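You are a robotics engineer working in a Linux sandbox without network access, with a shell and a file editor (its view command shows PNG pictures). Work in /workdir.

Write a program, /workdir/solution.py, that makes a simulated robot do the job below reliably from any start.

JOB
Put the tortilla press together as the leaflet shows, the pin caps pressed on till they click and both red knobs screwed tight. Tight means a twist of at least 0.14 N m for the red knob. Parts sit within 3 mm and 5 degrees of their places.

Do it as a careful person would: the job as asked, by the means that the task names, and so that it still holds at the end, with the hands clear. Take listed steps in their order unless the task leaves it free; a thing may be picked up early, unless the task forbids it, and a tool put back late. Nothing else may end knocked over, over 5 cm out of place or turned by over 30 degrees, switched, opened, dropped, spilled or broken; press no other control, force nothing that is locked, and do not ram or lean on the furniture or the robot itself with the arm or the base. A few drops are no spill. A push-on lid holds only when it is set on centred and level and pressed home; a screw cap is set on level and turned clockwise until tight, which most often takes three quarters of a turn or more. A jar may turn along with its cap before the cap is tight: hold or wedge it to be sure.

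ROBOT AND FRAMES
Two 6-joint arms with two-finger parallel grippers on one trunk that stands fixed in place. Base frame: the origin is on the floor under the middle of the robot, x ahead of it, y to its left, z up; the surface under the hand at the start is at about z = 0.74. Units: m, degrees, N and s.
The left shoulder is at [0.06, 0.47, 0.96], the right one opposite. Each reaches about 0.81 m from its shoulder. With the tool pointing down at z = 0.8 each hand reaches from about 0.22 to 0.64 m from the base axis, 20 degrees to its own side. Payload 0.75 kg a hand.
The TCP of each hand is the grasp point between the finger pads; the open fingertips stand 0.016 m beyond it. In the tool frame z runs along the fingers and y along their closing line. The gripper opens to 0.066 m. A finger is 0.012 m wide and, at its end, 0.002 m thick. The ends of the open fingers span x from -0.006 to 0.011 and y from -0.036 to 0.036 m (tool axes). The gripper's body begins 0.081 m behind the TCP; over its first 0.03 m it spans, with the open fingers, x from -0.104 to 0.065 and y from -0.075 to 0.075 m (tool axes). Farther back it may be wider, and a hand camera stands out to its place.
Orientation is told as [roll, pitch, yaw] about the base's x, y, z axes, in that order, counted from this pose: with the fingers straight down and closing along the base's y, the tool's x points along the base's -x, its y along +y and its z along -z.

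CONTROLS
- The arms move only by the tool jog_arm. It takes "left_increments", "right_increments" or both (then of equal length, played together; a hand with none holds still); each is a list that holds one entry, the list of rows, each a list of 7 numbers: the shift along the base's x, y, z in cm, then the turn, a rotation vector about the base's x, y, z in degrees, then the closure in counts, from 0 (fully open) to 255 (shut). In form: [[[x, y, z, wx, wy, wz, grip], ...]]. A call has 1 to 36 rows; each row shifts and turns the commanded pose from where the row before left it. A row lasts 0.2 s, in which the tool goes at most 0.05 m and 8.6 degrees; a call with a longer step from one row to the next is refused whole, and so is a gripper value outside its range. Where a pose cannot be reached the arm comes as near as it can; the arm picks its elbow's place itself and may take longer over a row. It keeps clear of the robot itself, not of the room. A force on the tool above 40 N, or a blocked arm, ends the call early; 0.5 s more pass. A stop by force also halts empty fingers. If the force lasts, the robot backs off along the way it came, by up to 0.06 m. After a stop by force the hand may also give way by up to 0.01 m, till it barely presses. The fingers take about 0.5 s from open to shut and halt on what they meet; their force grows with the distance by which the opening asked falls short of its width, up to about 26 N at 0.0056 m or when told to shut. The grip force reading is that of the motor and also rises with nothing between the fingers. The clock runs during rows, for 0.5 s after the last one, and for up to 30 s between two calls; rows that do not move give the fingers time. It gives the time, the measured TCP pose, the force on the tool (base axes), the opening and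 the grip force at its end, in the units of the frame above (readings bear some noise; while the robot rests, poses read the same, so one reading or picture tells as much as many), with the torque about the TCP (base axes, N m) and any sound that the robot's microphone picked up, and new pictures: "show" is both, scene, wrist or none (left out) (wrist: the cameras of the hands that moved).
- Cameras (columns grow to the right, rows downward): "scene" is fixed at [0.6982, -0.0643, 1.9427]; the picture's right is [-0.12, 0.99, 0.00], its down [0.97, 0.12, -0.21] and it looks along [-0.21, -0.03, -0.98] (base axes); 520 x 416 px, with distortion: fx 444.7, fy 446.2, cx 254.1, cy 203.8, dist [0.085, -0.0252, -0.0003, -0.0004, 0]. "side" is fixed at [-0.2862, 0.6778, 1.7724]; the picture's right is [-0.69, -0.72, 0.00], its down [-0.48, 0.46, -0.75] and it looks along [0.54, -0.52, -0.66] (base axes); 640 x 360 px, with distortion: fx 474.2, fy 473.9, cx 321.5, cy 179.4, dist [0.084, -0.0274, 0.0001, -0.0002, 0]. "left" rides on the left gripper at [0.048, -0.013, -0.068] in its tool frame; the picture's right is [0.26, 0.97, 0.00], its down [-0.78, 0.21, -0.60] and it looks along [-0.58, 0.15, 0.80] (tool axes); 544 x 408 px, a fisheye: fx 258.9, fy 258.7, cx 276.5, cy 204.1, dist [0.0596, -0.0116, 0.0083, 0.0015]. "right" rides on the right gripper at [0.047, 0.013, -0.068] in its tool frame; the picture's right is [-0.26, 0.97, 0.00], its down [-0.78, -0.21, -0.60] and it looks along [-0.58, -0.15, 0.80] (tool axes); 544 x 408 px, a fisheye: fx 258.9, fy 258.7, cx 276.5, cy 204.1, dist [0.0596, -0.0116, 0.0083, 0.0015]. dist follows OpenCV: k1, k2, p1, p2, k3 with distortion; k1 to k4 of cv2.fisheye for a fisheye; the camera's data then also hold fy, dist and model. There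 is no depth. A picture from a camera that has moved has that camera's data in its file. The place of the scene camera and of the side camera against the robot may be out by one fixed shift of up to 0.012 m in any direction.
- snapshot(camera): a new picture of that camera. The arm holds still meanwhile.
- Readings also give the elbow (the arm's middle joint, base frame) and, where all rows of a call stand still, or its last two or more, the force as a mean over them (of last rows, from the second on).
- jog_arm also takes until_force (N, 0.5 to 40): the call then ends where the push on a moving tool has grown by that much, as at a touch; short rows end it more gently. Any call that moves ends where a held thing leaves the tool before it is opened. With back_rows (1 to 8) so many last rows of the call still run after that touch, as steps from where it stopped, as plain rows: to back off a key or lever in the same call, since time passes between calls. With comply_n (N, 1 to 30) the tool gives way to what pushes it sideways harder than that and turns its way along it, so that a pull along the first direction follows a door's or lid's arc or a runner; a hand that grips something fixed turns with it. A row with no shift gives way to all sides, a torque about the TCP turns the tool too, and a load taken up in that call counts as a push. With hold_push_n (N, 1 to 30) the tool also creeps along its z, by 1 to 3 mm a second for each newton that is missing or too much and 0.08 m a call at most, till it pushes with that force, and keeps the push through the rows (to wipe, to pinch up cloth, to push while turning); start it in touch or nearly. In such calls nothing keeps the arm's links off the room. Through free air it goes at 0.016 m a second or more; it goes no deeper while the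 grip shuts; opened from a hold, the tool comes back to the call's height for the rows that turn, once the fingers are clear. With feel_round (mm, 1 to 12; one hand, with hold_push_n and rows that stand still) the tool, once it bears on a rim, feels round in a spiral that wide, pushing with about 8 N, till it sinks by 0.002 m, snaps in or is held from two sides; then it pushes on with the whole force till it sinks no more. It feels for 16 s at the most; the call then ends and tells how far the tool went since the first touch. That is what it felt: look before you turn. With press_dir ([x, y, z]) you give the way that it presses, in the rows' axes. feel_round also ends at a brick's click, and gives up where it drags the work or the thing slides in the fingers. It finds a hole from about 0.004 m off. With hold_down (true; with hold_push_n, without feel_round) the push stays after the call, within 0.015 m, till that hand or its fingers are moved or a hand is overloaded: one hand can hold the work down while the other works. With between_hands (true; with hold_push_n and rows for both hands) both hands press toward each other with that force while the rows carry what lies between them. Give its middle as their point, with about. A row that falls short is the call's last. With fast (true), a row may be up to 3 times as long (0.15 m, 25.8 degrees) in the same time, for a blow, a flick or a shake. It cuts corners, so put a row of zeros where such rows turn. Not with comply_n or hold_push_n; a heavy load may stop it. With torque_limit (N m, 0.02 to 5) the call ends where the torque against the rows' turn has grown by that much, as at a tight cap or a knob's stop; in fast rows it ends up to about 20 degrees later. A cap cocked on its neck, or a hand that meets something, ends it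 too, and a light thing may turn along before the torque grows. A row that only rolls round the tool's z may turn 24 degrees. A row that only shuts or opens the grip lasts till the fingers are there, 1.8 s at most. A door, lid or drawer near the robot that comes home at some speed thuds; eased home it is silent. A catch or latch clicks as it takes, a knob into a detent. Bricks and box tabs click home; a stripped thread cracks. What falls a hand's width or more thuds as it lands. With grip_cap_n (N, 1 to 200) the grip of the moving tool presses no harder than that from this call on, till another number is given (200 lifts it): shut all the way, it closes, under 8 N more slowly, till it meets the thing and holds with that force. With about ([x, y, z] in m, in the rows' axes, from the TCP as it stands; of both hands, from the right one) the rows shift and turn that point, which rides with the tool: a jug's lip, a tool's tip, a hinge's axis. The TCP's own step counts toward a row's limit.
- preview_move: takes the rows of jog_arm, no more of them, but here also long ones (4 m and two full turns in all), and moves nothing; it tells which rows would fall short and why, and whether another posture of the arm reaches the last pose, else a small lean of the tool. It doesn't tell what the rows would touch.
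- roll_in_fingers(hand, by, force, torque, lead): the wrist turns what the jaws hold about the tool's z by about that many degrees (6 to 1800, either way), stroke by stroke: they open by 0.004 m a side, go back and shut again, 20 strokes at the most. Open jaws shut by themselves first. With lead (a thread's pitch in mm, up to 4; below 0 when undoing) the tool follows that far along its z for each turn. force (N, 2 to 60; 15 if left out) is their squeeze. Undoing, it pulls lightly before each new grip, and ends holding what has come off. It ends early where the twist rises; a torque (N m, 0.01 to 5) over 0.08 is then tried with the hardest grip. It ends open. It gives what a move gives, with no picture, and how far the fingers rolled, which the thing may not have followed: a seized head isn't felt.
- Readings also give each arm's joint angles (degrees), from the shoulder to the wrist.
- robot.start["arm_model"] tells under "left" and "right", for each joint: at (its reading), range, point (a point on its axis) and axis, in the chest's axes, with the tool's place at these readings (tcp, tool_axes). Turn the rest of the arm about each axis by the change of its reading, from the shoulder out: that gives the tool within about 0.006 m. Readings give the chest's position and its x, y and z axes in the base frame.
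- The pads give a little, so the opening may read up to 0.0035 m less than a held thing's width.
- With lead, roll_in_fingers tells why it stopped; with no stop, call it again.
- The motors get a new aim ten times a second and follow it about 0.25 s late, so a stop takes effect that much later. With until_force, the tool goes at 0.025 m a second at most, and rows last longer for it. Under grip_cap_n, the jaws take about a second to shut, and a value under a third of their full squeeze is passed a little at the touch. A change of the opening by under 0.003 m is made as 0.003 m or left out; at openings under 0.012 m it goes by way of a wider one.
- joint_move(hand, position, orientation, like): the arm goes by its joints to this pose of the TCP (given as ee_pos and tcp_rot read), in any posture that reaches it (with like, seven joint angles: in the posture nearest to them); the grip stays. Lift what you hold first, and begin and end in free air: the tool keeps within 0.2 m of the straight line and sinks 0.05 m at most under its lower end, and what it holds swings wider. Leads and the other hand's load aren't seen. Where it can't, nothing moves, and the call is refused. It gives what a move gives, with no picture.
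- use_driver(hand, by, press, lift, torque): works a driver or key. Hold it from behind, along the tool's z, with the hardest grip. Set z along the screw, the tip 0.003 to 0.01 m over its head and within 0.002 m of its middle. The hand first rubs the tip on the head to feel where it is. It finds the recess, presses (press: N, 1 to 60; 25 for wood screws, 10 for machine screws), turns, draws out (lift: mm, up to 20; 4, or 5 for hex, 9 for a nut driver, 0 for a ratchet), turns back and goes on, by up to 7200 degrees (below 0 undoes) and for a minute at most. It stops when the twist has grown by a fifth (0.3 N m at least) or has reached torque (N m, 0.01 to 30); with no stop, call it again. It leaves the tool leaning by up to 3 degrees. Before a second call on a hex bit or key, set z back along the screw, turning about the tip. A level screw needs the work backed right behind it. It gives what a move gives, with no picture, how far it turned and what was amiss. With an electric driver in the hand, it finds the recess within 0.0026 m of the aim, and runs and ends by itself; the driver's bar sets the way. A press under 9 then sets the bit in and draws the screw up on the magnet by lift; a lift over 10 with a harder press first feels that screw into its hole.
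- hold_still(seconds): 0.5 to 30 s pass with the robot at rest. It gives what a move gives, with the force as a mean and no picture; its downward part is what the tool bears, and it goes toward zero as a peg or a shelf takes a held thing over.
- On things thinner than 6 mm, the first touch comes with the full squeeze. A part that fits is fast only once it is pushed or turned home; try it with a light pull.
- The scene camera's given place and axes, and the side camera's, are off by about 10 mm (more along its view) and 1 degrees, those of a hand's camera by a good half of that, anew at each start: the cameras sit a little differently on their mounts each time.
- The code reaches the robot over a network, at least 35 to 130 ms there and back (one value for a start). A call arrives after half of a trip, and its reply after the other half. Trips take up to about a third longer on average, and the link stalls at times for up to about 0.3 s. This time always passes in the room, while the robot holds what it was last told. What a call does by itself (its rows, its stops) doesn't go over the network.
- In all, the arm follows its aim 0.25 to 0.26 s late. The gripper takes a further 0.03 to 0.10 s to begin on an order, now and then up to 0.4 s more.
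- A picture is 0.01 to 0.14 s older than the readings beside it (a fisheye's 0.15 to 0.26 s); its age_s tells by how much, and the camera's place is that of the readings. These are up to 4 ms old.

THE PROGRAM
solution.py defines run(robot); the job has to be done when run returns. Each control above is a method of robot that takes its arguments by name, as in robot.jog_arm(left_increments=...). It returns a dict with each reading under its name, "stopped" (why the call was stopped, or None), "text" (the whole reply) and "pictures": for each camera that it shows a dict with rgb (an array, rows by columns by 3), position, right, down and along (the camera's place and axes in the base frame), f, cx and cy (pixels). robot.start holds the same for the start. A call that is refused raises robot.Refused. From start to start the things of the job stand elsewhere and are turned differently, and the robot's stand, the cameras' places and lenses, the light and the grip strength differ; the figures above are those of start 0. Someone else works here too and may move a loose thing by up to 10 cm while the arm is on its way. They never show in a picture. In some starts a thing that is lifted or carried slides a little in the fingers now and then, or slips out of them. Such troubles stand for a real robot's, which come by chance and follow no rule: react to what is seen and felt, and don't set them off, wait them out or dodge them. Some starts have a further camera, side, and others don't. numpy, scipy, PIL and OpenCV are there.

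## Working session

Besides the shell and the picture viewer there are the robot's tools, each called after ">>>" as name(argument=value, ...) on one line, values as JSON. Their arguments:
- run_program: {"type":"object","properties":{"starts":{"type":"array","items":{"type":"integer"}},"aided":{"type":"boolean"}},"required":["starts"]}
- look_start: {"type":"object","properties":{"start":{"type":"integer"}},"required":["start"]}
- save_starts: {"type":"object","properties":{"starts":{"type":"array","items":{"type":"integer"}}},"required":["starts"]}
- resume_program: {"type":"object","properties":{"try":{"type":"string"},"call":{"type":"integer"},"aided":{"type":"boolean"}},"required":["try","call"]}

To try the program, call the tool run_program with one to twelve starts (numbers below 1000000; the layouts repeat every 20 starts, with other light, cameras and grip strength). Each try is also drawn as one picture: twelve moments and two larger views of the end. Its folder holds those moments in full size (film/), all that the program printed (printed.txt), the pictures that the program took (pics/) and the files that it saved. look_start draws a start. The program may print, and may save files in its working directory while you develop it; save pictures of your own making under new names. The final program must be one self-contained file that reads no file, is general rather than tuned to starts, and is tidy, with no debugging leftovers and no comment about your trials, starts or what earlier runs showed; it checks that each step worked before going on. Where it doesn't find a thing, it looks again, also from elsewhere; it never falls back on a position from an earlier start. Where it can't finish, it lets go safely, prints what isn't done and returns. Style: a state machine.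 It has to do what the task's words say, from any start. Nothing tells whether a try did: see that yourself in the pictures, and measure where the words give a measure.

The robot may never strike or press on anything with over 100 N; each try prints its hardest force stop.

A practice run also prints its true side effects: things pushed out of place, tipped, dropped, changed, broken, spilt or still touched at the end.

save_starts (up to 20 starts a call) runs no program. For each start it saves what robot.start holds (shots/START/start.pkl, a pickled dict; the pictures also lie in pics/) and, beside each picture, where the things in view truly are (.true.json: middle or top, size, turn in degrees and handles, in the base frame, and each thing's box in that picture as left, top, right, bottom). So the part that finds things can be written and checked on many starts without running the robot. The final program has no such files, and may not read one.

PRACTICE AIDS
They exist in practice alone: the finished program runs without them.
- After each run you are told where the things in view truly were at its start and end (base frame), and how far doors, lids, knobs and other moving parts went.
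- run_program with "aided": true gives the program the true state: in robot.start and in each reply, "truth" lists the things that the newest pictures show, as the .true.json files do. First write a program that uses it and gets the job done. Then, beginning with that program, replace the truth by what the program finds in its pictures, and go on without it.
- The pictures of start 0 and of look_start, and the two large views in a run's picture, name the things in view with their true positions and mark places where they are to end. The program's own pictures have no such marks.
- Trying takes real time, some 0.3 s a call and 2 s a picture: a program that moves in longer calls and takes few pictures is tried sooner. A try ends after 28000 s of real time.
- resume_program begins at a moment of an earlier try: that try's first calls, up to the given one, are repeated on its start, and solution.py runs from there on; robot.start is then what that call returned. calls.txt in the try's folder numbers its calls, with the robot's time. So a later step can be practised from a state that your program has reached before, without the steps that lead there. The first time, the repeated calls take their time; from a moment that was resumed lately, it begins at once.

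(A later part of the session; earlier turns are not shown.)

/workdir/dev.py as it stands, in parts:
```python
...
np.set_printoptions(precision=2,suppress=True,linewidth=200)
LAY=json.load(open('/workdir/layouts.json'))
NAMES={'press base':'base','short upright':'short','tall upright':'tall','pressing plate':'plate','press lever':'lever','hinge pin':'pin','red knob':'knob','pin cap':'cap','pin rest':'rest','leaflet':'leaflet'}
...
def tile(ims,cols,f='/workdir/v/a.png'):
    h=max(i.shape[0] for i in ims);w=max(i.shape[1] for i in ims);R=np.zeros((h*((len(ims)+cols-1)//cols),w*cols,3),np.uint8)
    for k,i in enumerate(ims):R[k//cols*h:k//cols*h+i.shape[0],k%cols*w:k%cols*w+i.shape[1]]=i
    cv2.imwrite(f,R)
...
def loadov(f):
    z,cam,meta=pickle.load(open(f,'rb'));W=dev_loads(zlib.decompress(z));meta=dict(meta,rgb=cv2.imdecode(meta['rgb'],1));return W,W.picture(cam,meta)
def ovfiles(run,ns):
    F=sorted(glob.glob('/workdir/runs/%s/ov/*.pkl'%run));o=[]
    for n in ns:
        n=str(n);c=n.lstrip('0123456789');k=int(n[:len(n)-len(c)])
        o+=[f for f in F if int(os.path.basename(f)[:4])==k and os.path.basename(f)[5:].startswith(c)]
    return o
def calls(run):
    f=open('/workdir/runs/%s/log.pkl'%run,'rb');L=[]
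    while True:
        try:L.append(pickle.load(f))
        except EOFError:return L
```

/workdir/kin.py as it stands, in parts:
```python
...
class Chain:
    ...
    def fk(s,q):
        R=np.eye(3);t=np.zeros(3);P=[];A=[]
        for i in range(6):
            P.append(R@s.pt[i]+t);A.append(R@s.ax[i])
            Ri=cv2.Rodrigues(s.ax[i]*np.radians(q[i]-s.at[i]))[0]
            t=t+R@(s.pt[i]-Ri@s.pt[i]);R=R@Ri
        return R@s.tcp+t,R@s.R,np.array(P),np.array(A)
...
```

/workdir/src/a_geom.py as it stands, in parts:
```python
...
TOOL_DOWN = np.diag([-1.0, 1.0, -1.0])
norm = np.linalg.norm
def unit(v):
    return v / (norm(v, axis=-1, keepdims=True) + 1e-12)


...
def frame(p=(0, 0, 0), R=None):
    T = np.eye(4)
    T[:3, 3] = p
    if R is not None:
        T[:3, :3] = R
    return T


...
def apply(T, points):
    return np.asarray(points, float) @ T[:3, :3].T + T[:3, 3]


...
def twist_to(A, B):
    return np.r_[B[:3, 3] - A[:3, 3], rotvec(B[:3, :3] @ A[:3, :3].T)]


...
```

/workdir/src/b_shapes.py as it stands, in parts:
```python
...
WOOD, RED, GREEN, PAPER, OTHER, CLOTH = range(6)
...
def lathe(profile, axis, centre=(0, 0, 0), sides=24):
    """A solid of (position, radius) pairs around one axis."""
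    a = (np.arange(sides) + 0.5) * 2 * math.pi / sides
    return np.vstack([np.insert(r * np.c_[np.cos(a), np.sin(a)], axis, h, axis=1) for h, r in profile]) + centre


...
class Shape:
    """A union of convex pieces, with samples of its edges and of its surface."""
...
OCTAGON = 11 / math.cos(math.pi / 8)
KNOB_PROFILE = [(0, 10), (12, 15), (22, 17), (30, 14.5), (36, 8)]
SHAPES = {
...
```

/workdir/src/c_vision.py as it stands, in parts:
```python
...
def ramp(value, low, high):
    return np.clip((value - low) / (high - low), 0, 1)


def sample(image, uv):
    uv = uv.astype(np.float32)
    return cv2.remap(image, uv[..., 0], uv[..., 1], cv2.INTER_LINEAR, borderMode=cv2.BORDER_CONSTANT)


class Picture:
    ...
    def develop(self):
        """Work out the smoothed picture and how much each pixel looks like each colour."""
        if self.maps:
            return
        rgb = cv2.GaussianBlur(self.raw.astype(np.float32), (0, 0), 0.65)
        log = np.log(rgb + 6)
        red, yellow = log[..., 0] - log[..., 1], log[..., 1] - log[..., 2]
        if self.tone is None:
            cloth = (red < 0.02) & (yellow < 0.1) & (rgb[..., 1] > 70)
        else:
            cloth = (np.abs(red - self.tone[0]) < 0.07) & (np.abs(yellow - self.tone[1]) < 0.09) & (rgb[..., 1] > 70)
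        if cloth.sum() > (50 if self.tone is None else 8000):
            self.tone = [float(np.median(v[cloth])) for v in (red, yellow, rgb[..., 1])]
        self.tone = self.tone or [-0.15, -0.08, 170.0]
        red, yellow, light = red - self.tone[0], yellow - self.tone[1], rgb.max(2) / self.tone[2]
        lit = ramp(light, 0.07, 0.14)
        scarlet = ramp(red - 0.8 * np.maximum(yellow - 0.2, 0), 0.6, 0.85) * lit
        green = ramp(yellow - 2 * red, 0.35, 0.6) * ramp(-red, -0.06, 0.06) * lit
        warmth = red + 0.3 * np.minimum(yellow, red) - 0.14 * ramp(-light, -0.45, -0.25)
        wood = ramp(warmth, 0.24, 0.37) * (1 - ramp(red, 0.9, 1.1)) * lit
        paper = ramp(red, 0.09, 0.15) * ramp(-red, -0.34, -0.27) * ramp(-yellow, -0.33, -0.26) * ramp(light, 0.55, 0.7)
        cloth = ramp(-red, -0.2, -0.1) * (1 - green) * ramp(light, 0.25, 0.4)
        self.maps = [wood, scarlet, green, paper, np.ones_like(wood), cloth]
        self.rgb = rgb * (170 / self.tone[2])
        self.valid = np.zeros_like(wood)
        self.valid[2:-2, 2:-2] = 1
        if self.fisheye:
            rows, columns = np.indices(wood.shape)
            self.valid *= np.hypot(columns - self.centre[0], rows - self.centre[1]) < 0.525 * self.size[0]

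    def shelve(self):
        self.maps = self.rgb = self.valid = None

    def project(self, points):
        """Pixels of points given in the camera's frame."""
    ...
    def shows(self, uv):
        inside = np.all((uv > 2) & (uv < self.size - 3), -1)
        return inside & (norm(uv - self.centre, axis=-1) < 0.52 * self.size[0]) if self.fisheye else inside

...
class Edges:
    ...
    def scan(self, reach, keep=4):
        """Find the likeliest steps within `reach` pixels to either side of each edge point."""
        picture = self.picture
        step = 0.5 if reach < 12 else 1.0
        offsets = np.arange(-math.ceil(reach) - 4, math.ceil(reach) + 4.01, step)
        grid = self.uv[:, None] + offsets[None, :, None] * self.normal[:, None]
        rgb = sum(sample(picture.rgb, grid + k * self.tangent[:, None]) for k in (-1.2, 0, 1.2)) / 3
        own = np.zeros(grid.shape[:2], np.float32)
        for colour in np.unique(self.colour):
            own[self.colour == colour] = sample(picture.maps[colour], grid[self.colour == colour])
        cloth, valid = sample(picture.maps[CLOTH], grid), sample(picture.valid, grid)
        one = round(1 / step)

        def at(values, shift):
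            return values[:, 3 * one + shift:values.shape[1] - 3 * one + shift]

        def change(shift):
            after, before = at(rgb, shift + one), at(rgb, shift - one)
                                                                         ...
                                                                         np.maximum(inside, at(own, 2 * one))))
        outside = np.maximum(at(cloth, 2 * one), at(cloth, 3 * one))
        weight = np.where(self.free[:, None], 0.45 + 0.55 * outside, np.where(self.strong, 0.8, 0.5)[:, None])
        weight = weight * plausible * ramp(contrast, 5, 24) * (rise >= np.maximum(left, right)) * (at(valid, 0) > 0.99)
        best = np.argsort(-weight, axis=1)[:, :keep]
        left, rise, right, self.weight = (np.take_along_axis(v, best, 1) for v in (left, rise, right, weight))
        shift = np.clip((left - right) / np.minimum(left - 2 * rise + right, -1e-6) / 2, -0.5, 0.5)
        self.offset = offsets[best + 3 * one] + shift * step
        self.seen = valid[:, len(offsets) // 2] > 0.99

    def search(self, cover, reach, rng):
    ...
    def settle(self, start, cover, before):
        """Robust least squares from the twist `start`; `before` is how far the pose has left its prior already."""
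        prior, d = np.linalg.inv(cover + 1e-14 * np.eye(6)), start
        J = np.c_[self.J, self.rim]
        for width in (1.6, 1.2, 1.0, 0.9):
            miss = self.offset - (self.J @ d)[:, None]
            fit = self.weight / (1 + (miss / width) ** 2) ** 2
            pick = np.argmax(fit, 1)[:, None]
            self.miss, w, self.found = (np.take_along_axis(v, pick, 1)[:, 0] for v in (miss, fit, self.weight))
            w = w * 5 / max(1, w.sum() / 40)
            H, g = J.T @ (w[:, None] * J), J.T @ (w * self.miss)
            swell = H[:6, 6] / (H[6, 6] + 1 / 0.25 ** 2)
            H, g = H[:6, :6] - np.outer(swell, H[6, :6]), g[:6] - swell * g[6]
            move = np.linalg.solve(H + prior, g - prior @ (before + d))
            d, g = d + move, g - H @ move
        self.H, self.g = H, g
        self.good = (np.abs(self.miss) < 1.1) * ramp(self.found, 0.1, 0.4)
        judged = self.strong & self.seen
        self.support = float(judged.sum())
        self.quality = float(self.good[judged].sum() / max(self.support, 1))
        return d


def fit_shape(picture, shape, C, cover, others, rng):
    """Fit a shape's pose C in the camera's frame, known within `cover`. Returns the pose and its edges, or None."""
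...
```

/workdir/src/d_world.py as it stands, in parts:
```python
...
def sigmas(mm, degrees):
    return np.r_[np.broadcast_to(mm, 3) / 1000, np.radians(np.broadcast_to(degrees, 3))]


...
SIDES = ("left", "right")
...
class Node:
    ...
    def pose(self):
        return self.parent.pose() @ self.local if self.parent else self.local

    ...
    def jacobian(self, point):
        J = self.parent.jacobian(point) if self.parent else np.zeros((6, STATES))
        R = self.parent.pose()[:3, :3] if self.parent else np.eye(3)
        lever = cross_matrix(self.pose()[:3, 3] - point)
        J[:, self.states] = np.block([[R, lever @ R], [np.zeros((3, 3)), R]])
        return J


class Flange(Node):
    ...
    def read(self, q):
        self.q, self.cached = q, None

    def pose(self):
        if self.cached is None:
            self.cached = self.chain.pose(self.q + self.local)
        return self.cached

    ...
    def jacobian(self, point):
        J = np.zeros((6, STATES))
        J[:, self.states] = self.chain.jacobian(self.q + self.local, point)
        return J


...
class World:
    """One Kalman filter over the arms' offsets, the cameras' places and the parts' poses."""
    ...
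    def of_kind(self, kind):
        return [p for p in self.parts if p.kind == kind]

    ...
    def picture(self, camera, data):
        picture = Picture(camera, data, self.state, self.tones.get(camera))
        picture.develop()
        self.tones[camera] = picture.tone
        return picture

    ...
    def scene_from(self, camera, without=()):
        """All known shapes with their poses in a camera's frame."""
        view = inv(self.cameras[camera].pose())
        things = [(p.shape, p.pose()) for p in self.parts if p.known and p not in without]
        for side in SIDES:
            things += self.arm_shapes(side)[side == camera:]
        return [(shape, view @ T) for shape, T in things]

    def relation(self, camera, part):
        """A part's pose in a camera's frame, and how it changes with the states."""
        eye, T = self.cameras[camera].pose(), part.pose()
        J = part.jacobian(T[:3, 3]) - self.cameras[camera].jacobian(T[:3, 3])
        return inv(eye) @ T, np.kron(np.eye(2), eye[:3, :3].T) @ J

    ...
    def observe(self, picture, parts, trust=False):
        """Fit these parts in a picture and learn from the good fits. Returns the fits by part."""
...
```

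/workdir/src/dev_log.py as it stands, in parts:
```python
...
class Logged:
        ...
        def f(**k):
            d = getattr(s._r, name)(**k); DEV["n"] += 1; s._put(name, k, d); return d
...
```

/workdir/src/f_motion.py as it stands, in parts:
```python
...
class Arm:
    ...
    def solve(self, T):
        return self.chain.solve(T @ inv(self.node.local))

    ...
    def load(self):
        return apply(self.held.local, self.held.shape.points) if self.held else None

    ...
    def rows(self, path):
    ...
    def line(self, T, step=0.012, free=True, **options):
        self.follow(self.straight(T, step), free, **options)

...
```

```bash
cd /workdir && python3 -c "import matplotlib" 2>&1; cat > a7.py <<'EOF'
exec(open('/workdir/dev.py').read())
np.set_printoptions(precision=2,suppress=True,formatter={'float':lambda v:'%5.2f'%v})
out,mid=pickle.load(open('runs/012_start12/id.pkl','rb'))
im=np.full((900,1500,3),255,np.uint8)
for r,s in enumerate(SIDES):
    print(s,np.degrees(mid[s]))
    E=np.array([o[2][s]-o[1][-1] for o in out]);O=np.array([o[1][-1] for o in out]);tag=np.array([o[0] for o in out]);D=np.diff(np.vstack([np.zeros(6),O]),axis=0)
    Q=np.array([o[2][s] for o in out]);dQ=np.diff(np.vstack([Q[0],Q]),axis=0)
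    for t in('step','ease'):
        for sg in(1,-1):
            m=[(tag==t)&(dQ[:,j]*sg>0.25) for j in range(6)]
            print(t,sg,'mean',np.array([E[m[j],j].mean() for j in range(6)]),'sd',np.array([E[m[j],j].std() for j in range(6)]))
    for t in('dither','back'):print(t,'  mean',E[tag==t].mean(0),'sd',E[tag==t].std(0))
    print('wait',np.abs(dQ[tag=='wait']).mean(0))
    # stiffness from force reading
    W=World(pickle.load(open('/workdir/shots/12/start.pkl','rb')));ch=W.chains[s]
    tau=np.array([ch.jacobian(mid[s]+np.radians(o[2][s]),ch.pose(mid[s]+np.radians(o[2][s]))[:3,3]).T@np.array(o[3][s]) for o in out])
    print('K',[ '%.0f(%.2f) z%.2f'%(np.polyfit(np.radians(E[:,j]),tau[:,j],1)[0],np.corrcoef(E[:,j],tau[:,j])[0,1],np.polyfit(tau[:,j],E[:,j],1)[1]) for j in range(6)])
    for j in range(6):
        x0,y0=j*250+125,r*450+112
        P=[(int(x0+O[k,j]*45),int(y0-(Q[k,j]-E[:44,j].mean())*45)) for k in range(44)]
        for a,b in zip(P,P[1:]):cv2.line(im,a,b,(200,0,0),1);cv2.circle(im,b,2,(0,0,0),-1)
        y0+=225;cv2.line(im,(x0-120,y0),(x0+120,y0),(200,200,200));cv2.line(im,(x0-120,y0-90),(x0+120,y0-90),(230,230,230));cv2.line(im,(x0-120,y0+90),(x0+120,y0+90),(230,230,230))
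        for k in range(44,len(out)):
            if tag[k] in('step','ease'):cv2.circle(im,(int(x0+dQ[k,j]*35),int(y0-(E[k,j]-E[:44,j].mean())*90)),2,(0,0,255) if tag[k]=='step' else (0,150,0),-1)
cv2.imwrite('v/a.png',im)
EOF
python3 a7.py
```

```text
Traceback (most recent call last):
  File "<string>", line 1, in <module>
    import matplotlib
ModuleNotFoundError: No module named 'matplotlib'
left [-46.78 33.76 64.57 -1.35 76.04 13.66]
step 1 mean [-0.06  0.32  0.28 -0.15 -0.30 -0.14] sd [ 0.09  0.13  0.31  0.12  0.22  0.13]
step -1 mean [ 0.10  2.03  1.08  0.16  0.10  0.24] sd [ 0.09  0.10  0.22  0.14  0.18  0.14]
ease 1 mean [-0.18  0.36  0.28 -0.11 -0.31 -0.12] sd [ 0.06  0.07  0.17  0.14  0.19  0.12]
ease -1 mean [ 0.15  2.12  0.85  0.16  0.17  0.15] sd [ 0.03  0.12  0.12  0.12  0.22  0.11]
dither   mean [-0.02  1.30  0.43 -0.04  0.12 -0.05] sd [ 0.08  0.26  0.21  0.11  0.23  0.09]
back   mean [-0.15  0.21  0.84 -0.23 -0.09 -0.20] sd [ 0.08  0.14  0.25  0.12  0.22  0.16]
wait [ 0.02  0.06  0.12  0.12  0.11  0.03]
K ['6(0.07) z-0.01', '1(0.01) z1.04', '142(0.70) z0.50', '9(0.28) z-0.02', '-63(-0.30) z0.00', '3(0.42) z-0.02']
right [42.72  3.96 120.64 51.59 36.69 -85.15]
step 1 mean [-0.10  0.15 -0.04 -0.37 -0.22 -0.07] sd [ 0.08  0.09  0.07  0.22  0.18  0.24]
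step -1 mean [ 0.08  1.39  0.97 -0.00  0.24  0.10] sd [ 0.09  0.11  0.09  0.23  0.16  0.27]
ease 1 mean [-0.21  0.12  0.04 -0.30 -0.13 -0.13] sd [ 0.09  0.14  0.16  0.15  0.18  0.30]
ease -1 mean [-0.01  1.42  0.96 -0.06  0.19 -0.10] sd [ 0.15  0.09  0.11  0.31  0.18  0.32]
dither   mean [-0.22  0.80  0.45 -0.21  0.16 -0.32] sd [ 0.08  0.13  0.11  0.21  0.10  0.25]
back   mean [-0.27 -0.11  1.24 -0.43 -0.21 -0.28] sd [ 0.09  0.08  0.12  0.26  0.14  0.27]
wait [ 0.02  0.06  0.12  0.12  0.03  0.04]
K ['-44(-0.33) z-0.09', '28(0.61) z0.48', '113(0.92) z0.50', '7(0.16) z-0.23', '-55(-0.45) z0.01', '3(0.39) z-0.05']
```

View /workdir/v/a.png

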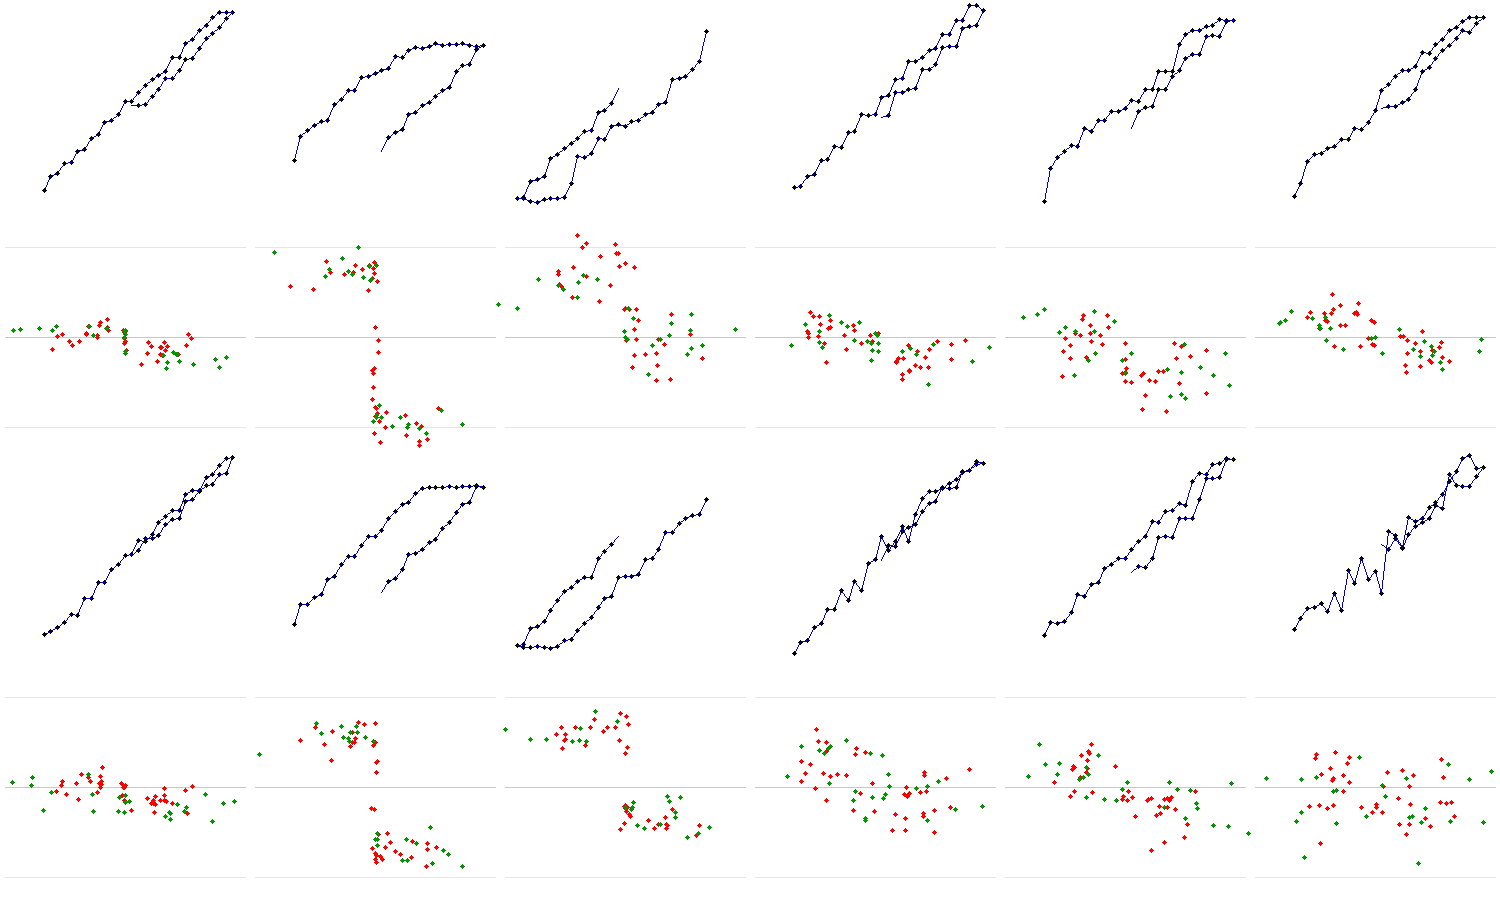

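```bash
cd /workdir && cat > a7b.py <<'EOF'
exec(open('/workdir/dev.py').read())
np.set_printoptions(precision=2,suppress=True,formatter={'float':lambda v:'%5.2f'%v})
out,mid=pickle.load(open('runs/012_start12/id.pkl','rb'));W=World(pickle.load(open('/workdir/shots/12/start.pkl','rb')))
for s in SIDES:
    ch=W.chains[s];J=ch.jacobian(mid[s],ch.pose(mid[s])[:3,3])
    E=np.array([o[2][s]-o[1][-1] for o in out]);tag=np.array([o[0] for o in out])
    for t in('dither','back'):
        e=E[tag==t][1:];e=e-e.mean(0);c=np.radians(e)@J.T
        print(s,t,'cart sd',c[:,:3].std(0)*1000,np.degrees(c[:,3:]).std(0),'indep',np.sqrt((J[:3]**2)@np.radians(e).var(0))*1000)
        if t=='back':print(np.corrcoef(e.T))
    if s=='right':
        for k in list(range(22,44))+[k for k in range(len(out)) if tag[k]=='wait' or (k+1<len(out) and tag[k+1]=='wait')]:
            o=out[k];tau=J.T@np.array(o[3][s]);print(tag[k],E[k],(np.radians(E[k])@J.T)[:3]*1000,'tau',tau)
EOF
python3 a7b.py
```

```text
left dither cart sd [ 0.59  0.69  2.41] [ 0.19  0.21  0.11] indep [ 1.02  1.04  2.66]
left back cart sd [ 0.47  0.54  0.34] [ 0.14  0.08  0.12] indep [ 1.11  1.13  1.96]
[[ 1.00 -0.39  0.39 -0.65 -0.38  0.65]
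 [-0.39  1.00 -0.97  0.44  0.83 -0.16]
 [ 0.39 -0.97  1.00 -0.43 -0.93  0.18]
 [-0.65  0.44 -0.43  1.00  0.44 -0.64]
 [-0.38  0.83 -0.93  0.44  1.00 -0.30]
 [ 0.65 -0.16  0.18 -0.64 -0.30  1.00]]
right dither cart sd [ 0.41  0.66  0.65] [ 0.11  0.12  0.10] indep [ 0.77  0.64  1.15]
right back cart sd [ 0.47  0.41  0.38] [ 0.12  0.12  0.12] indep [ 0.91  0.74  0.97]
[[ 1.00 -0.09 -0.05 -0.49 -0.58  0.56]
 [-0.09  1.00 -0.64 -0.02  0.37 -0.00]
 [-0.05 -0.64  1.00  0.58 -0.49 -0.55]
 [-0.49 -0.02  0.58  1.00 -0.03 -0.86]
 [-0.58  0.37 -0.49 -0.03  1.00 -0.07]
 [ 0.56 -0.00 -0.55 -0.86 -0.07  1.00]]
stair [ 0.20  1.15 -0.01  0.01 -0.04  0.04] [-1.46  0.54 -8.29] tau [-0.33  0.22 -0.96  0.19 -0.45  0.02]
stair [-0.01  1.31 -0.14  0.15  0.16  0.07] [-0.42  0.28 -8.54] tau [-0.63  0.55 -0.78  0.11 -0.71  0.03]
stair [ 0.14  1.42 -0.09  0.15  0.15 -0.01] [-1.47  0.69 -9.60] tau [-0.57  0.41 -0.98  0.16 -0.61  0.03]
stair [ 0.16  1.46 -0.09 -0.05  0.27  0.06] [-2.04  0.41 -10.24] tau [-0.11  0.81 -0.80  0.21 -0.57  0.05]
stair [ 0.16  1.41 -0.10 -0.51  0.19  0.31] [-1.63 -0.21 -10.42] tau [-0.31  0.50 -1.28  0.19 -0.71 -0.01]
stair [ 0.05  1.53 -0.03 -0.03  0.35 -0.20] [-1.94 -0.27 -11.07] tau [-0.31  0.21 -1.45  0.20 -0.71 -0.04]
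stair [ 0.05  1.52  0.02 -0.22  0.16  0.20] [-1.45 -0.77 -11.51] tau [-0.13  0.77 -0.78  0.24 -0.49  0.07]
stair [ 0.22  1.51 -0.09 -0.26  0.20  0.44] [-2.17  0.34 -10.88] tau [-0.56  0.98 -0.67  0.07 -0.70  0.02]
stair [ 0.06  1.39  0.17  0.21  0.17 -0.78] [-2.21 -0.54 -10.89] tau [-0.31  0.44 -1.30  0.19 -0.69 -0.02]
stair [ 0.18  1.41  0.05 -0.16  0.13 -0.15] [-2.20 -0.16 -10.75] tau [-0.78  0.41 -1.16  0.15 -0.74  0.01]
stair [ 0.15  1.56 -0.10 -0.10  0.27 -0.18] [-1.97  0.26 -11.01] tau [-0.58  0.45 -1.23  0.11 -0.82 -0.04]
stair [ 0.18  1.52 -0.20 -0.55  0.30  0.45] [-1.76  0.09 -10.71] tau [-0.35  0.49 -1.02  0.19 -0.60  0.03]
stair [ 0.03  1.41 -0.02 -0.19  0.35  0.05] [-1.82 -0.62 -10.51] tau [-0.37  0.58 -1.17  0.16 -0.66 -0.01]
stair [ 0.19  1.56 -0.15 -0.46  0.19  0.47] [-1.69  0.10 -11.13] tau [-0.60  0.77 -0.96  0.14 -0.70  0.02]
stair [-0.01  1.53 -0.09 -0.09  0.30 -0.25] [-1.13 -0.40 -10.82] tau [-0.40  0.18 -1.43  0.18 -0.76 -0.05]
stair [ 0.13  1.42  0.13 -0.36  0.18  0.27] [-2.37 -1.01 -11.62] tau [-0.47  1.00 -0.31  0.06 -0.48  0.06]
stair [-0.10  1.51 -0.02 -0.22  0.37  0.01] [-1.07 -1.26 -11.26] tau [-0.28  0.45 -0.94  0.11 -0.56 -0.02]
stair [ 0.08  1.32  0.02 -0.38  0.13  0.36] [-1.43 -0.81 -10.30] tau [-0.45  0.39 -1.39  0.20 -0.75 -0.01]
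stair [ 0.05  1.40 -0.01 -0.31  0.08  0.40] [-0.96 -0.72 -10.57] tau [-0.74  0.17 -1.47  0.25 -0.81  0.05]
stair [ 0.09  1.40 -0.10 -0.46  0.20  0.54] [-1.22 -0.45 -10.24] tau [-0.61  0.37 -1.39  0.25 -0.82  0.06]
stair [ 0.14  1.55 -0.22 -0.35  0.36  0.47] [-1.68  0.29 -10.53] tau [-0.79  0.16 -1.77  0.22 -1.02 -0.02]
stair [ 0.22  1.24 -0.04 -0.45  0.21  0.38] [-2.28 -0.08 -9.47] tau [-0.51  0.82 -0.88  0.15 -0.67  0.05]
back [-0.23 -0.06  1.16 -0.50 -0.11 -0.12] [-2.88 -6.15 -7.01] tau [ 0.12  0.01  1.28 -0.31  0.45 -0.05]
wait [-0.22  0.04  1.05 -0.33 -0.10 -0.14] [-2.61 -5.45 -6.91] tau [ 0.43 -0.14  1.16 -0.26  0.58 -0.06]
back [-0.07 -0.04  1.14 -0.68 -0.36 -0.06] [-2.87 -5.64 -7.21] tau [ 0.34 -0.02  1.43 -0.32  0.63 -0.06]
wait [-0.03 -0.01  1.03 -0.69 -0.32 -0.06] [-2.82 -5.03 -6.81] tau [ 0.33 -0.23  1.15 -0.29  0.60 -0.07]
back [-0.33 -0.06  0.98 -0.52  0.04 -0.25] [-2.02 -5.98 -6.05] tau [ 0.20  0.18  1.25 -0.28  0.43 -0.03]
wait [-0.33 -0.02  0.89 -0.44  0.06 -0.27] [-1.78 -5.49 -5.70] tau [ 0.53 -0.39  0.66 -0.13  0.47 -0.06]
back [-0.26 -0.24  1.40 -0.54 -0.42 -0.30] [-2.54 -7.13 -7.07] tau [ 0.48  0.03  1.22 -0.25  0.55 -0.05]
wait [-0.25 -0.17  1.22 -0.57 -0.40 -0.21] [-1.92 -6.49 -6.62] tau [ 0.57  0.08  1.15 -0.22  0.54 -0.05]
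back [-0.37 -0.11  1.20 -0.60 -0.11 -0.24] [-2.16 -7.05 -7.05] tau [ 0.23 -0.02  0.84 -0.21  0.35 -0.05]
wait [-0.39 -0.09  1.12 -0.30 -0.05 -0.32] [-1.94 -6.36 -6.31] tau [ 0.17 -0.32  0.79 -0.21  0.44 -0.06]
```

```bash
cd /workdir && cat > a7c.py <<'EOF'
exec(open('/workdir/dev.py').read())
np.set_printoptions(precision=2,suppress=True,formatter={'float':lambda v:'%5.2f'%v})
out,mid=pickle.load(open('runs/012_start12/id.pkl','rb'));L=calls('012_start12');W=World(pickle.load(open('/workdir/shots/12/start.pkl','rb')))
L=L[-len(out):];s='right';ch=W.chains[s]
for k in range(26,40):
    e=L[k][2];raw=np.array(e[s+'_joint angles'])[[0,1,3,4,5,6]]*ch.signs
    R=Rotation.from_euler("xyz", e[s + "_tcp_rot"], degrees=True).as_matrix() @ TOOL_DOWN
    t=twist_to(ch.pose(np.radians(raw)),frame(e[s+'_ee_pos'],R))
    print(raw-np.degrees(mid[s])-out[k][1][-1],out[k][2][s]-out[k][1][-1],t[:3]*1000,np.degrees(t[3:]),e['chest position'])
EOF
python3 a7c.py
```

```text
[ 0.13  1.39 -0.09 -0.54  0.16  0.30] [ 0.16  1.41 -0.10 -0.51  0.19  0.31] [-0.25  0.25 -0.13] [ 0.02  0.10  0.03] [-0.0002, 0.0, 0.96]
[ 0.08  1.54 -0.04 -0.09  0.31 -0.25] [ 0.05  1.53 -0.03 -0.03  0.35 -0.20] [-0.00 -0.12  0.10] [ 0.06  0.15 -0.10] [-0.0002, 0.0, 0.96]
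[ 0.03  1.49  0.01 -0.24  0.16  0.20] [ 0.05  1.52  0.02 -0.22  0.16  0.20] [-0.20  0.01 -0.35] [ 0.01  0.05 -0.01] [-0.0002, 0.0, 0.96]
[ 0.18  1.54 -0.04 -0.29  0.21  0.45] [ 0.22  1.51 -0.09 -0.26  0.20  0.44] [-0.01  0.46  0.45] [ 0.12 -0.05  0.02] [-0.0002, 0.0, 0.96]
[ 0.03  1.39  0.21  0.16  0.16 -0.80] [ 0.06  1.39  0.17  0.21  0.17 -0.78] [-0.06  0.42  0.22] [ 0.07  0.06 -0.03] [-0.0002, 0.0, 0.96]
[ 0.18  1.44  0.06 -0.19  0.11 -0.15] [ 0.18  1.41  0.05 -0.16  0.13 -0.15] [ 0.01  0.03  0.33] [ 0.09  0.01  0.00] [-0.0002, 0.0, 0.96]
[ 0.13  1.59 -0.09 -0.14  0.26 -0.20] [ 0.15  1.56 -0.10 -0.10  0.27 -0.18] [-0.13  0.13  0.26] [ 0.05  0.03 -0.04] [-0.0002, 0.0, 0.96]
[ 0.18  1.54 -0.14 -0.59  0.31  0.45] [ 0.18  1.52 -0.20 -0.55  0.30  0.45] [ 0.33  0.30  0.45] [ 0.13 -0.04 -0.03] [-0.0002, 0.0, 0.96]
[ 0.03  1.39  0.01 -0.24  0.36 -0.00] [ 0.03  1.41 -0.02 -0.19  0.35  0.05] [ 0.13  0.26  0.02] [ 0.01  0.08 -0.10] [-0.0002, 0.0, 0.96]
[ 0.18  1.54 -0.14 -0.49  0.21  0.45] [ 0.19  1.56 -0.15 -0.46  0.19  0.47] [ 0.02  0.13 -0.12] [ 0.02  0.03 -0.07] [-0.0002, 0.0, 0.96]
[ 0.03  1.59 -0.09 -0.14  0.26 -0.30] [-0.01  1.53 -0.09 -0.09  0.30 -0.25] [ 0.11 -0.19  0.52] [ 0.08  0.10 -0.10] [-0.0002, 0.0, 0.96]
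[ 0.18  1.44  0.16 -0.39  0.21  0.25] [ 0.13  1.42  0.13 -0.36  0.18  0.27] [ 0.62 -0.07  0.32] [ 0.07 -0.02 -0.13] [-0.0002, 0.0, 0.96]
[-0.07  1.49  0.01 -0.24  0.36 -0.00] [-0.10  1.51 -0.02 -0.22  0.37  0.01] [ 0.38  0.00  0.00] [ 0.01  0.07 -0.03] [-0.0002, 0.0, 0.96]
[ 0.08  1.34  0.06 -0.39  0.11  0.35] [ 0.08  1.32  0.02 -0.38  0.13  0.36] [ 0.16  0.15  0.38] [ 0.00  0.02  0.02] [-0.0002, 0.0, 0.96]
```

```bash
cd /workdir
cat > fk.py <<'EOF'
exec(open('/workdir/dev.py').read())
D=[]
for f in ovfiles('011_start4',[20,22,29,31,35,39,41,48,50,54]):
    W,pic=loadov(f)
    for k in W.of_kind('knob'):
        C=W.relation(pic.camera,k)[0]
        if norm(C[:3,3])<0.17 and pic.shows(pic.project(C[:3,3])):D.append([pic,C,W.scene_from(pic.camera,[k]),k.parent is not None,W.cameras[pic.camera].pose()[:3,:3].T])
print(len(D))
rng=np.random.default_rng(0)
zs=np.array([0,4,9,14,18,22,26,30,33,36.]);rs=np.interp(zs,*np.array(KNOB_PROFILE).T)
for it in range(8):
    S=Shape([(lathe(list(zip(zs,rs)),2),RED)],'red',skin=70);rows=[];rhs=[];Q=[]
    n=len(zs)
    for i,d in enumerate(D):
        pic,C,oth,held,R=d;A=np.kron(np.eye(2),R)*sigmas((1.5,1.5,1.0 if held else 0.3),(0.5,0.5,0.01))
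        C2,e=fit_shape(pic,S,C,A@A.T,oth,rng);Q.append(e.quality)
        rad=unit(e.points*(1,1,0))@C2[:3,:3].T;g=np.sum(e.J[:,:3]*rad,1)*1e-3
        B=np.array([np.interp(e.points[:,2]*1000,zs,np.eye(n)[k]) for k in range(n)]).T
        w=(e.rim*e.found/(1+(e.miss/2)**2))[:,None]
        M=np.zeros((e.count,n+6*len(D)));M[:,:n]=B*g[:,None];M[:,n+6*i:n+6*i+6]=e.J@A
        rows.append(M*w);rhs.append(e.miss*w[:,0])
    M=np.vstack(rows);y=np.concatenate(rhs);x=np.linalg.solve(M.T@M+np.eye(M.shape[1])*1.0,M.T@y);rs=rs+x[:n]
    print(np.round(Q,2),rs.round(2))
EOF
OMP_NUM_THREADS=1 python3 fk.py; ls runs/011_start4/pics | grep png | sed -n '18,34p' | tr '\n' ' '
```

```text
10
[0.81 0.6  0.52 0.45 0.8  0.78 0.64 0.56 0.44 0.73] [ 9.82 11.42 13.48 15.31 16.2  16.76 16.21 14.58 12.09  8.31]
[0.79 0.73 0.59 0.45 0.78 0.88 0.7  0.6  0.47 0.78] [ 9.37 11.16 13.1  15.03 16.05 16.36 16.28 14.69 12.29  8.66]
[0.85 0.73 0.58 0.49 0.89 0.92 0.82 0.66 0.5  0.83] [ 9.22 11.13 12.99 14.92 16.02 16.09 16.22 14.71 12.29  8.77]
[0.88 0.75 0.59 0.49 0.86 0.94 0.84 0.62 0.5  0.84] [ 9.13 11.06 12.92 14.77 15.99 15.94 16.16 14.79 12.39  9.01]
[0.86 0.7  0.56 0.49 0.89 0.92 0.8  0.66 0.55 0.85] [ 8.97 10.97 12.86 14.68 15.91 15.78 16.14 14.89 12.55  9.31]
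[0.84 0.74 0.59 0.47 0.84 0.94 0.82 0.62 0.51 0.81] [ 8.79 10.75 12.79 14.55 15.85 15.64 16.09 14.96 12.67  9.54]
[0.87 0.72 0.58 0.49 0.9  0.93 0.79 0.63 0.52 0.87] [ 8.64 10.65 12.68 14.43 15.8  15.55 16.07 15.03 12.71  9.72]
[0.89 0.76 0.58 0.52 0.89 0.89 0.76 0.65 0.54 0.84] [ 8.41 10.57 12.54 14.28 15.73 15.43 16.01 15.13 12.84  9.98]
022_scene.png 025_left.png 027_left.png 036_left.png 038_left.png 043_left.png 046_scene.png 049_left.png 051_left.png 060_left.png 062_left.png 067_left.png 070_scene.png 072_right.png 075_right.png 090_right.png 091_right.png 
```

```bash
cd /workdir && python3 crop.py v/a.png 4 420 runs/011_start4/pics/027_left.png,280,140,75,0.6 runs/011_start4/pics/036_left.png,275,170,75,0.6 runs/011_start4/pics/049_left.png,275,110,60,0.6 runs/011_start4/pics/060_left.png,275,170,75,0.6; cat crop.py | head -20; ls runs/004_start20/pics | grep png | tr '\n' ' '
```

```text
import sys,cv2,numpy as np
# crop.py out cols size  file,cx,cy,half[,gamma] ...   (rotated 180 if env ROT)
import os
out,cols,S=sys.argv[1],int(sys.argv[2]),int(sys.argv[3]);ims=[]
for a in sys.argv[4:]:
    t=a.split(',');f=t[0];cx,cy,h=map(float,t[1:4]);g=float(t[4]) if len(t)>4 else 0.7
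    i=cv2.imread(f);k=S/(2*h)
    M=np.array([[k,0,S/2-k*cx],[0,k,S/2-k*cy]]);o=cv2.warpAffine(i,M,(S,S),flags=cv2.INTER_CUBIC)
    o=(255*(o/255.)**g).astype(np.uint8)
    st=10 if h<70 else 20
    for v in range(0,640,st):
        x=int(k*(v-cx)+S/2);y=int(k*(v-cy)+S/2)
        if 0<x<S: cv2.line(o,(x,0),(x,5),(255,255,255));cv2.putText(o,str(v),(x-10,16),0,0.35,(0,255,255),1)
        if 0<y<S: cv2.line(o,(0,y),(5,y),(255,255,255));cv2.putText(o,str(v),(6,y+4),0,0.35,(0,255,255),1)
    ims.append(o)
while len(ims)%cols: ims.append(ims[0]*0)
cv2.imwrite(out,np.vstack([np.hstack(ims[r*cols:r*cols+cols]) for r in range(len(ims)//cols)]))
000_left.png 000_right.png 000_scene.png 000_side.png 005_right.png 012_right.png 018_right.png 024_right.png 030_right.png 036_right.png 042_right.png 048_right.png 054_right.png 060_right.png 066_right.png 072_right.png 079_left.png 085_left.png 091_left.png 097_left.png 103_left.png 109_left.png 115_left.png 121_left.png 126_left.png 
```

View /workdir/v/a.png

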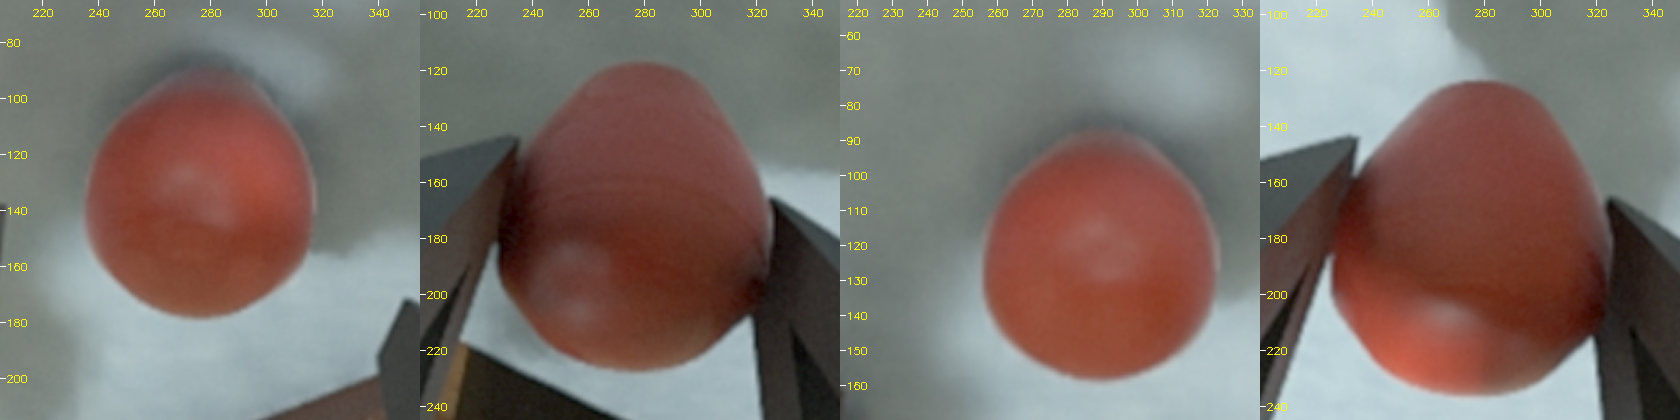

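```bash
cd /workdir && python3 - <<'EOF'
import json
L=json.load(open('/workdir/layouts.json'))['4']
print([(t['name'],t['size']) for t in L if 'knob' in t['name'] or 'cap' in t['name']][::2])
p='/workdir/fk.py';s=open(p).read()
i=s.index('zs=np.array')
s=s[:i]+'''
for init in ([(0,9.5),(17,16),(26,17),(32,13.5),(36,8.5)],[(0,9.5),(12,14.5),(20,17),(27,16.5),(33,12),(36,7)],[(0,9),(20,17),(28,16),(36,9)]):
  zs,rs=np.array(init,float).T
  for it in range(14):
    S=Shape([(lathe(list(zip(zs,rs)),2,sides=32),RED)],'red',skin=70);rows=[];rhs=[];Q=[]
    n=len(zs)
    for i,d in enumerate(D):
        pic,C,oth,held,R=d;A=np.kron(np.eye(2),R)*sigmas((1.5,1.5,1.0 if held else 0.3),(0.7,0.7,0.01))
        C2,e=fit_shape(pic,S,C,A@A.T,oth,rng);Q.append(e.quality)
        rad=unit(e.points*(1,1,0))@C2[:3,:3].T;g=np.sum(e.J[:,:3]*rad,1)*1e-3;gz=e.J[:,:3]@C2[:3,2]*1e-3
        B=np.array([np.interp(e.points[:,2]*1000,zs,np.eye(n)[k]) for k in range(n)]).T
        w=(e.rim*e.found/(1+(e.miss/2)**2))[:,None]
        M=np.zeros((e.count,2*n+6*len(D)));M[:,:n]=B*g[:,None];M[:,n+1:2*n-1]=(B*gz[:,None])[:,1:-1];M[:,2*n+6*i:2*n+6*i+6]=e.J@A
        M[:,np.argmax(rs)]*=0.03
        rows.append(M*w);rhs.append(e.miss*w[:,0])
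    M=np.vstack(rows);y=np.concatenate(rhs);x=np.linalg.solve(M.T@M+np.eye(M.shape[1])*1.0,M.T@y);x[np.argmax(rs)]=0;rs=rs+x[:n];zs=zs+x[n:2*n]
  print(np.round(Q,2),np.c_[zs,rs].round(1).tolist())
'''
open(p,'w').write(s)
EOF
OMP_NUM_THREADS=1 python3 fk.py
```

```text
[('red knob', [0.034, 0.034, 0.036]), ('pin cap', [0.022, 0.022, 0.018])]
10
[0.83 0.62 0.56 0.46 0.77 0.78 0.66 0.62 0.48 0.71] [[0.0, 9.7], [15.0, 15.6], [24.1, 17.0], [30.2, 14.5], [36.0, 8.4]]
[0.88 0.75 0.53 0.44 0.81 0.89 0.77 0.68 0.53 0.76] [[0.0, 10.9], [11.4, 14.9], [17.8, 17.0], [26.7, 15.9], [32.9, 11.0], [36.0, 4.7]]
[0.83 0.71 0.51 0.44 0.74 0.84 0.66 0.65 0.49 0.74] [[0.0, 9.0], [21.0, 17.0], [29.6, 15.3], [36.0, 9.8]]
```

```bash
cd /workdir && cat > fk2.py <<'EOF'
exec(open('/workdir/dev.py').read())
rng=np.random.default_rng(0);ims=[]
S=Shape([(lathe([(0,9.3),(14,15),(19,16.3),(26,16.3),(31,14),(36,8.5)],2),RED)],'red',skin=70)
for f in ovfiles('011_start4',[22,31,50]):
    W,pic=loadov(f);k=min(W.of_kind('knob'),key=lambda k:norm(W.relation(pic.camera,k)[0][:3,3]))
    C,A=W.relation(pic.camera,k);A=np.kron(np.eye(2),W.cameras[pic.camera].pose()[:3,:3].T)*sigmas(1.5,(1,1,.01))
    C2,e=fit_shape(pic,S,C,A@A.T,W.scene_from(pic.camera,[k]),rng);uv=pic.project(apply(C2,e.points));c=uv.mean(0);sc=5
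    M=np.array([[sc,0,280-sc*c[0]],[0,sc,280-sc*c[1]]]);im=cv2.warpAffine(pic.raw[:,:,::-1],M,(560,560),flags=cv2.INTER_CUBIC);im=(255*(im/255.)**.6).astype(np.uint8)
    for u,n,m,w,r in zip(uv,e.normal,e.miss,e.found,e.rim):
        if r:
            a=tuple(int(v) for v in M@np.r_[u,1]);b=tuple(int(v) for v in M@np.r_[u+n*m,1]);cv2.circle(im,a,1,(255,255,255),-1);cv2.circle(im,b,2,(0,int(255*min(w/.4,1)),int(255*(1-min(w/.4,1)))),-1)
    print(e.quality);ims.append(im)
tile(ims,3)
EOF
OMP_NUM_THREADS=1 python3 fk2.py
```

```text
0.7337051899790077
0.4965982589479751
0.4749098013040698
```

View /workdir/v/a.png

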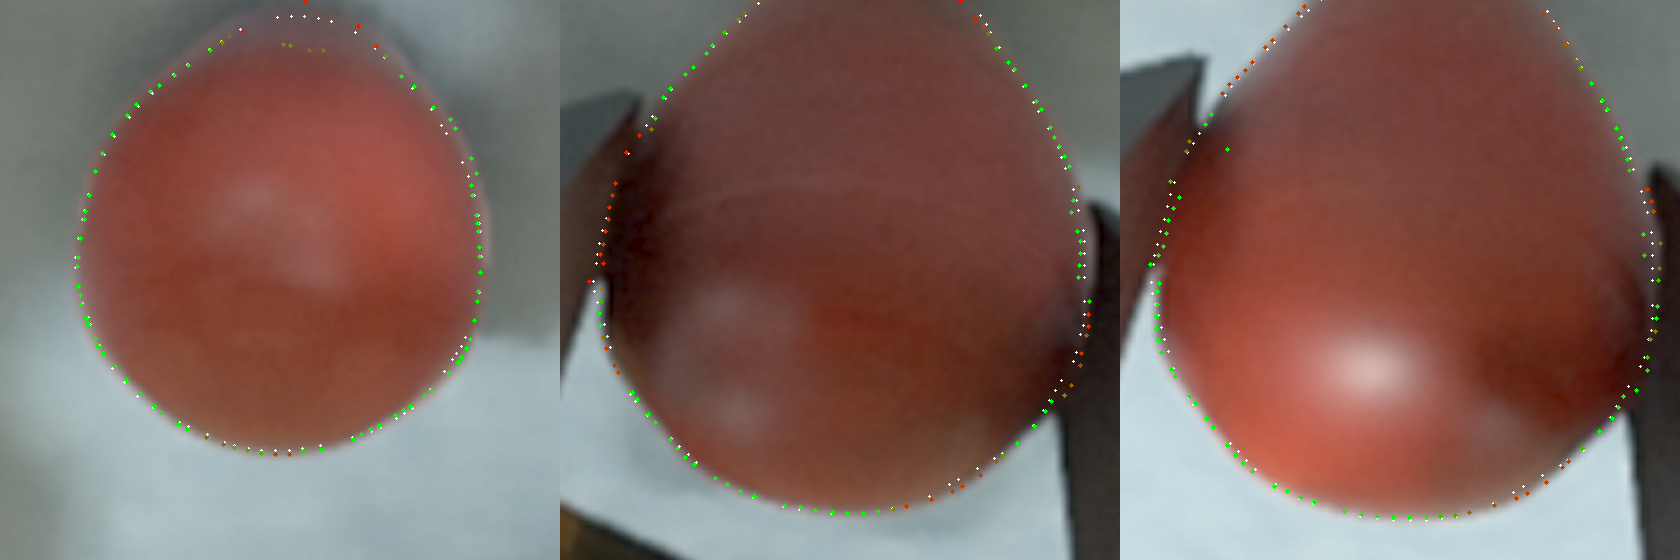

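```bash
cd /workdir && python3 - <<'EOF'
p='/workdir/src/c_vision.py';s=open(p).read()
s=s.replace('''        self.rgb = rgb * (170 / self.tone[2])
''','''        self.rgb = rgb * (170 / self.tone[2])
        dim = 0.45 * ramp(-light, -0.3, -0.2)
        glossy = [np.maximum(m, cv2.dilate(m, np.ones((9, 9))) * (1 - cloth) * 0.7) for m in (scarlet, green)]
        self.insides = [np.maximum(m, dim * (1 - cloth)) for m in (wood, *glossy)] + self.maps[PAPER:]
''')
s=s.replace("self.maps = self.rgb = self.valid = None","self.maps = self.insides = self.rgb = self.valid = None")
s=s.replace("sample(picture.maps[colour], grid[self.colour == colour])","sample(picture.insides[colour], grid[self.colour == colour])")
s=s.replace('''        self.seen = valid[:, len(offsets) // 2] > 0.99
''','''        middle = len(offsets) // 2
        self.seen = valid[:, middle] > 0.99
        self.lit = 0.2 + 0.8 * ramp(rgb[:, middle - 3 * one:middle + 3 * one].max((1, 2)), 55, 100)
''')
s=s.replace('''        judged = self.strong & self.seen
        self.support = float(judged.sum())
        self.quality = float(self.good[judged].sum() / max(self.support, 1))
''','''        judged = self.strong & self.seen
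        self.support = float(np.maximum(self.good, self.lit)[judged].sum())
        self.quality = float(self.good[judged].sum() / max(self.support, 1))
''')
open(p,'w').write(s)
p='/workdir/src/b_shapes.py';s=open(p).read()
s=s.replace("KNOB_PROFILE = [(0, 10), (12, 15), (22, 17), (30, 14.5), (36, 8)]","KNOB_PROFILE = [(0, 9.5), (14, 15.2), (19, 16.6), (26, 16.6), (31, 14.2), (36, 8.7)]")
open(p,'w').write(s)
p='/workdir/fk.py';s=open(p).read()
s=s.replace("M[:,np.argmax(rs)]*=0.03","pass").replace("x[np.argmax(rs)]=0;","").replace("[(0,9.5),(12,14.5),(20,17),(27,16.5),(33,12),(36,7)]","KNOB_PROFILE").replace("range(14)","range(6)")
open(p,'w').write(s)
EOF
OMP_NUM_THREADS=1 python3 fk.py; OMP_NUM_THREADS=1 python3 - <<'EOF'
exec(open('/workdir/dev.py').read())
for f in ovfiles('011_start4',[20,22,29,31,41,50,58,60,73]):
    W,pic=loadov(f);fits=W.observe(pic,sorted(W.parts[1:],key=lambda p:p.parent in W.hands.values()))
    print(f[-14:],' '.join('%s %.2f/%d'%(p.kind,e.quality,e.support) for p,e in fits.items()))
EOF
```

```text
10
[0.89 0.94 0.91 0.88 0.97 0.95 0.89 0.92 0.95 0.86] [[0.0, 9.2], [17.8, 16.0], [28.7, 15.7], [33.5, 12.2], [36.0, 9.5]]
[0.84 0.91 0.89 0.93 0.98 0.94 0.91 0.93 0.95 0.87] [[0.0, 8.3], [13.1, 14.0], [21.4, 16.3], [29.4, 15.5], [31.5, 14.2], [36.0, 10.3]]
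[0.91 0.96 0.84 0.91 0.94 0.97 0.95 0.8  0.95 0.92] [[0.0, 8.7], [20.3, 16.4], [29.8, 15.4], [36.0, 10.3]]
/0020_left.pkl base 0.94/162 plate 0.71/77 tall 0.91/37 tall 0.93/15 knob 0.91/68 knob 0.99/41
/0022_left.pkl base 0.92/160 plate 0.70/71 tall 0.88/32 knob 0.86/79 knob 0.95/24
/0029_left.pkl knob 0.91/88
/0031_left.pkl knob 0.90/84
/0041_left.pkl base 0.72/114 lever 1.00/44 tall 0.85/149 knob 0.92/73
/0050_left.pkl rest 0.99/24 pin 0.93/41 knob 0.82/87
0058_right.pkl base 0.84/206 lever 0.67/22 rest 0.79/25 tall 0.97/40 tall 0.81/21 pin 0.80/22 pin 0.86/22
0060_right.pkl base 0.79/199 lever 0.50/18 rest 0.80/24 tall 1.00/28 tall 0.75/12 pin 0.85/22 pin 0.84/22
0073_right.pkl base 0.81/189 tall 1.00/23 tall 0.79/27 short 0.71/10
```

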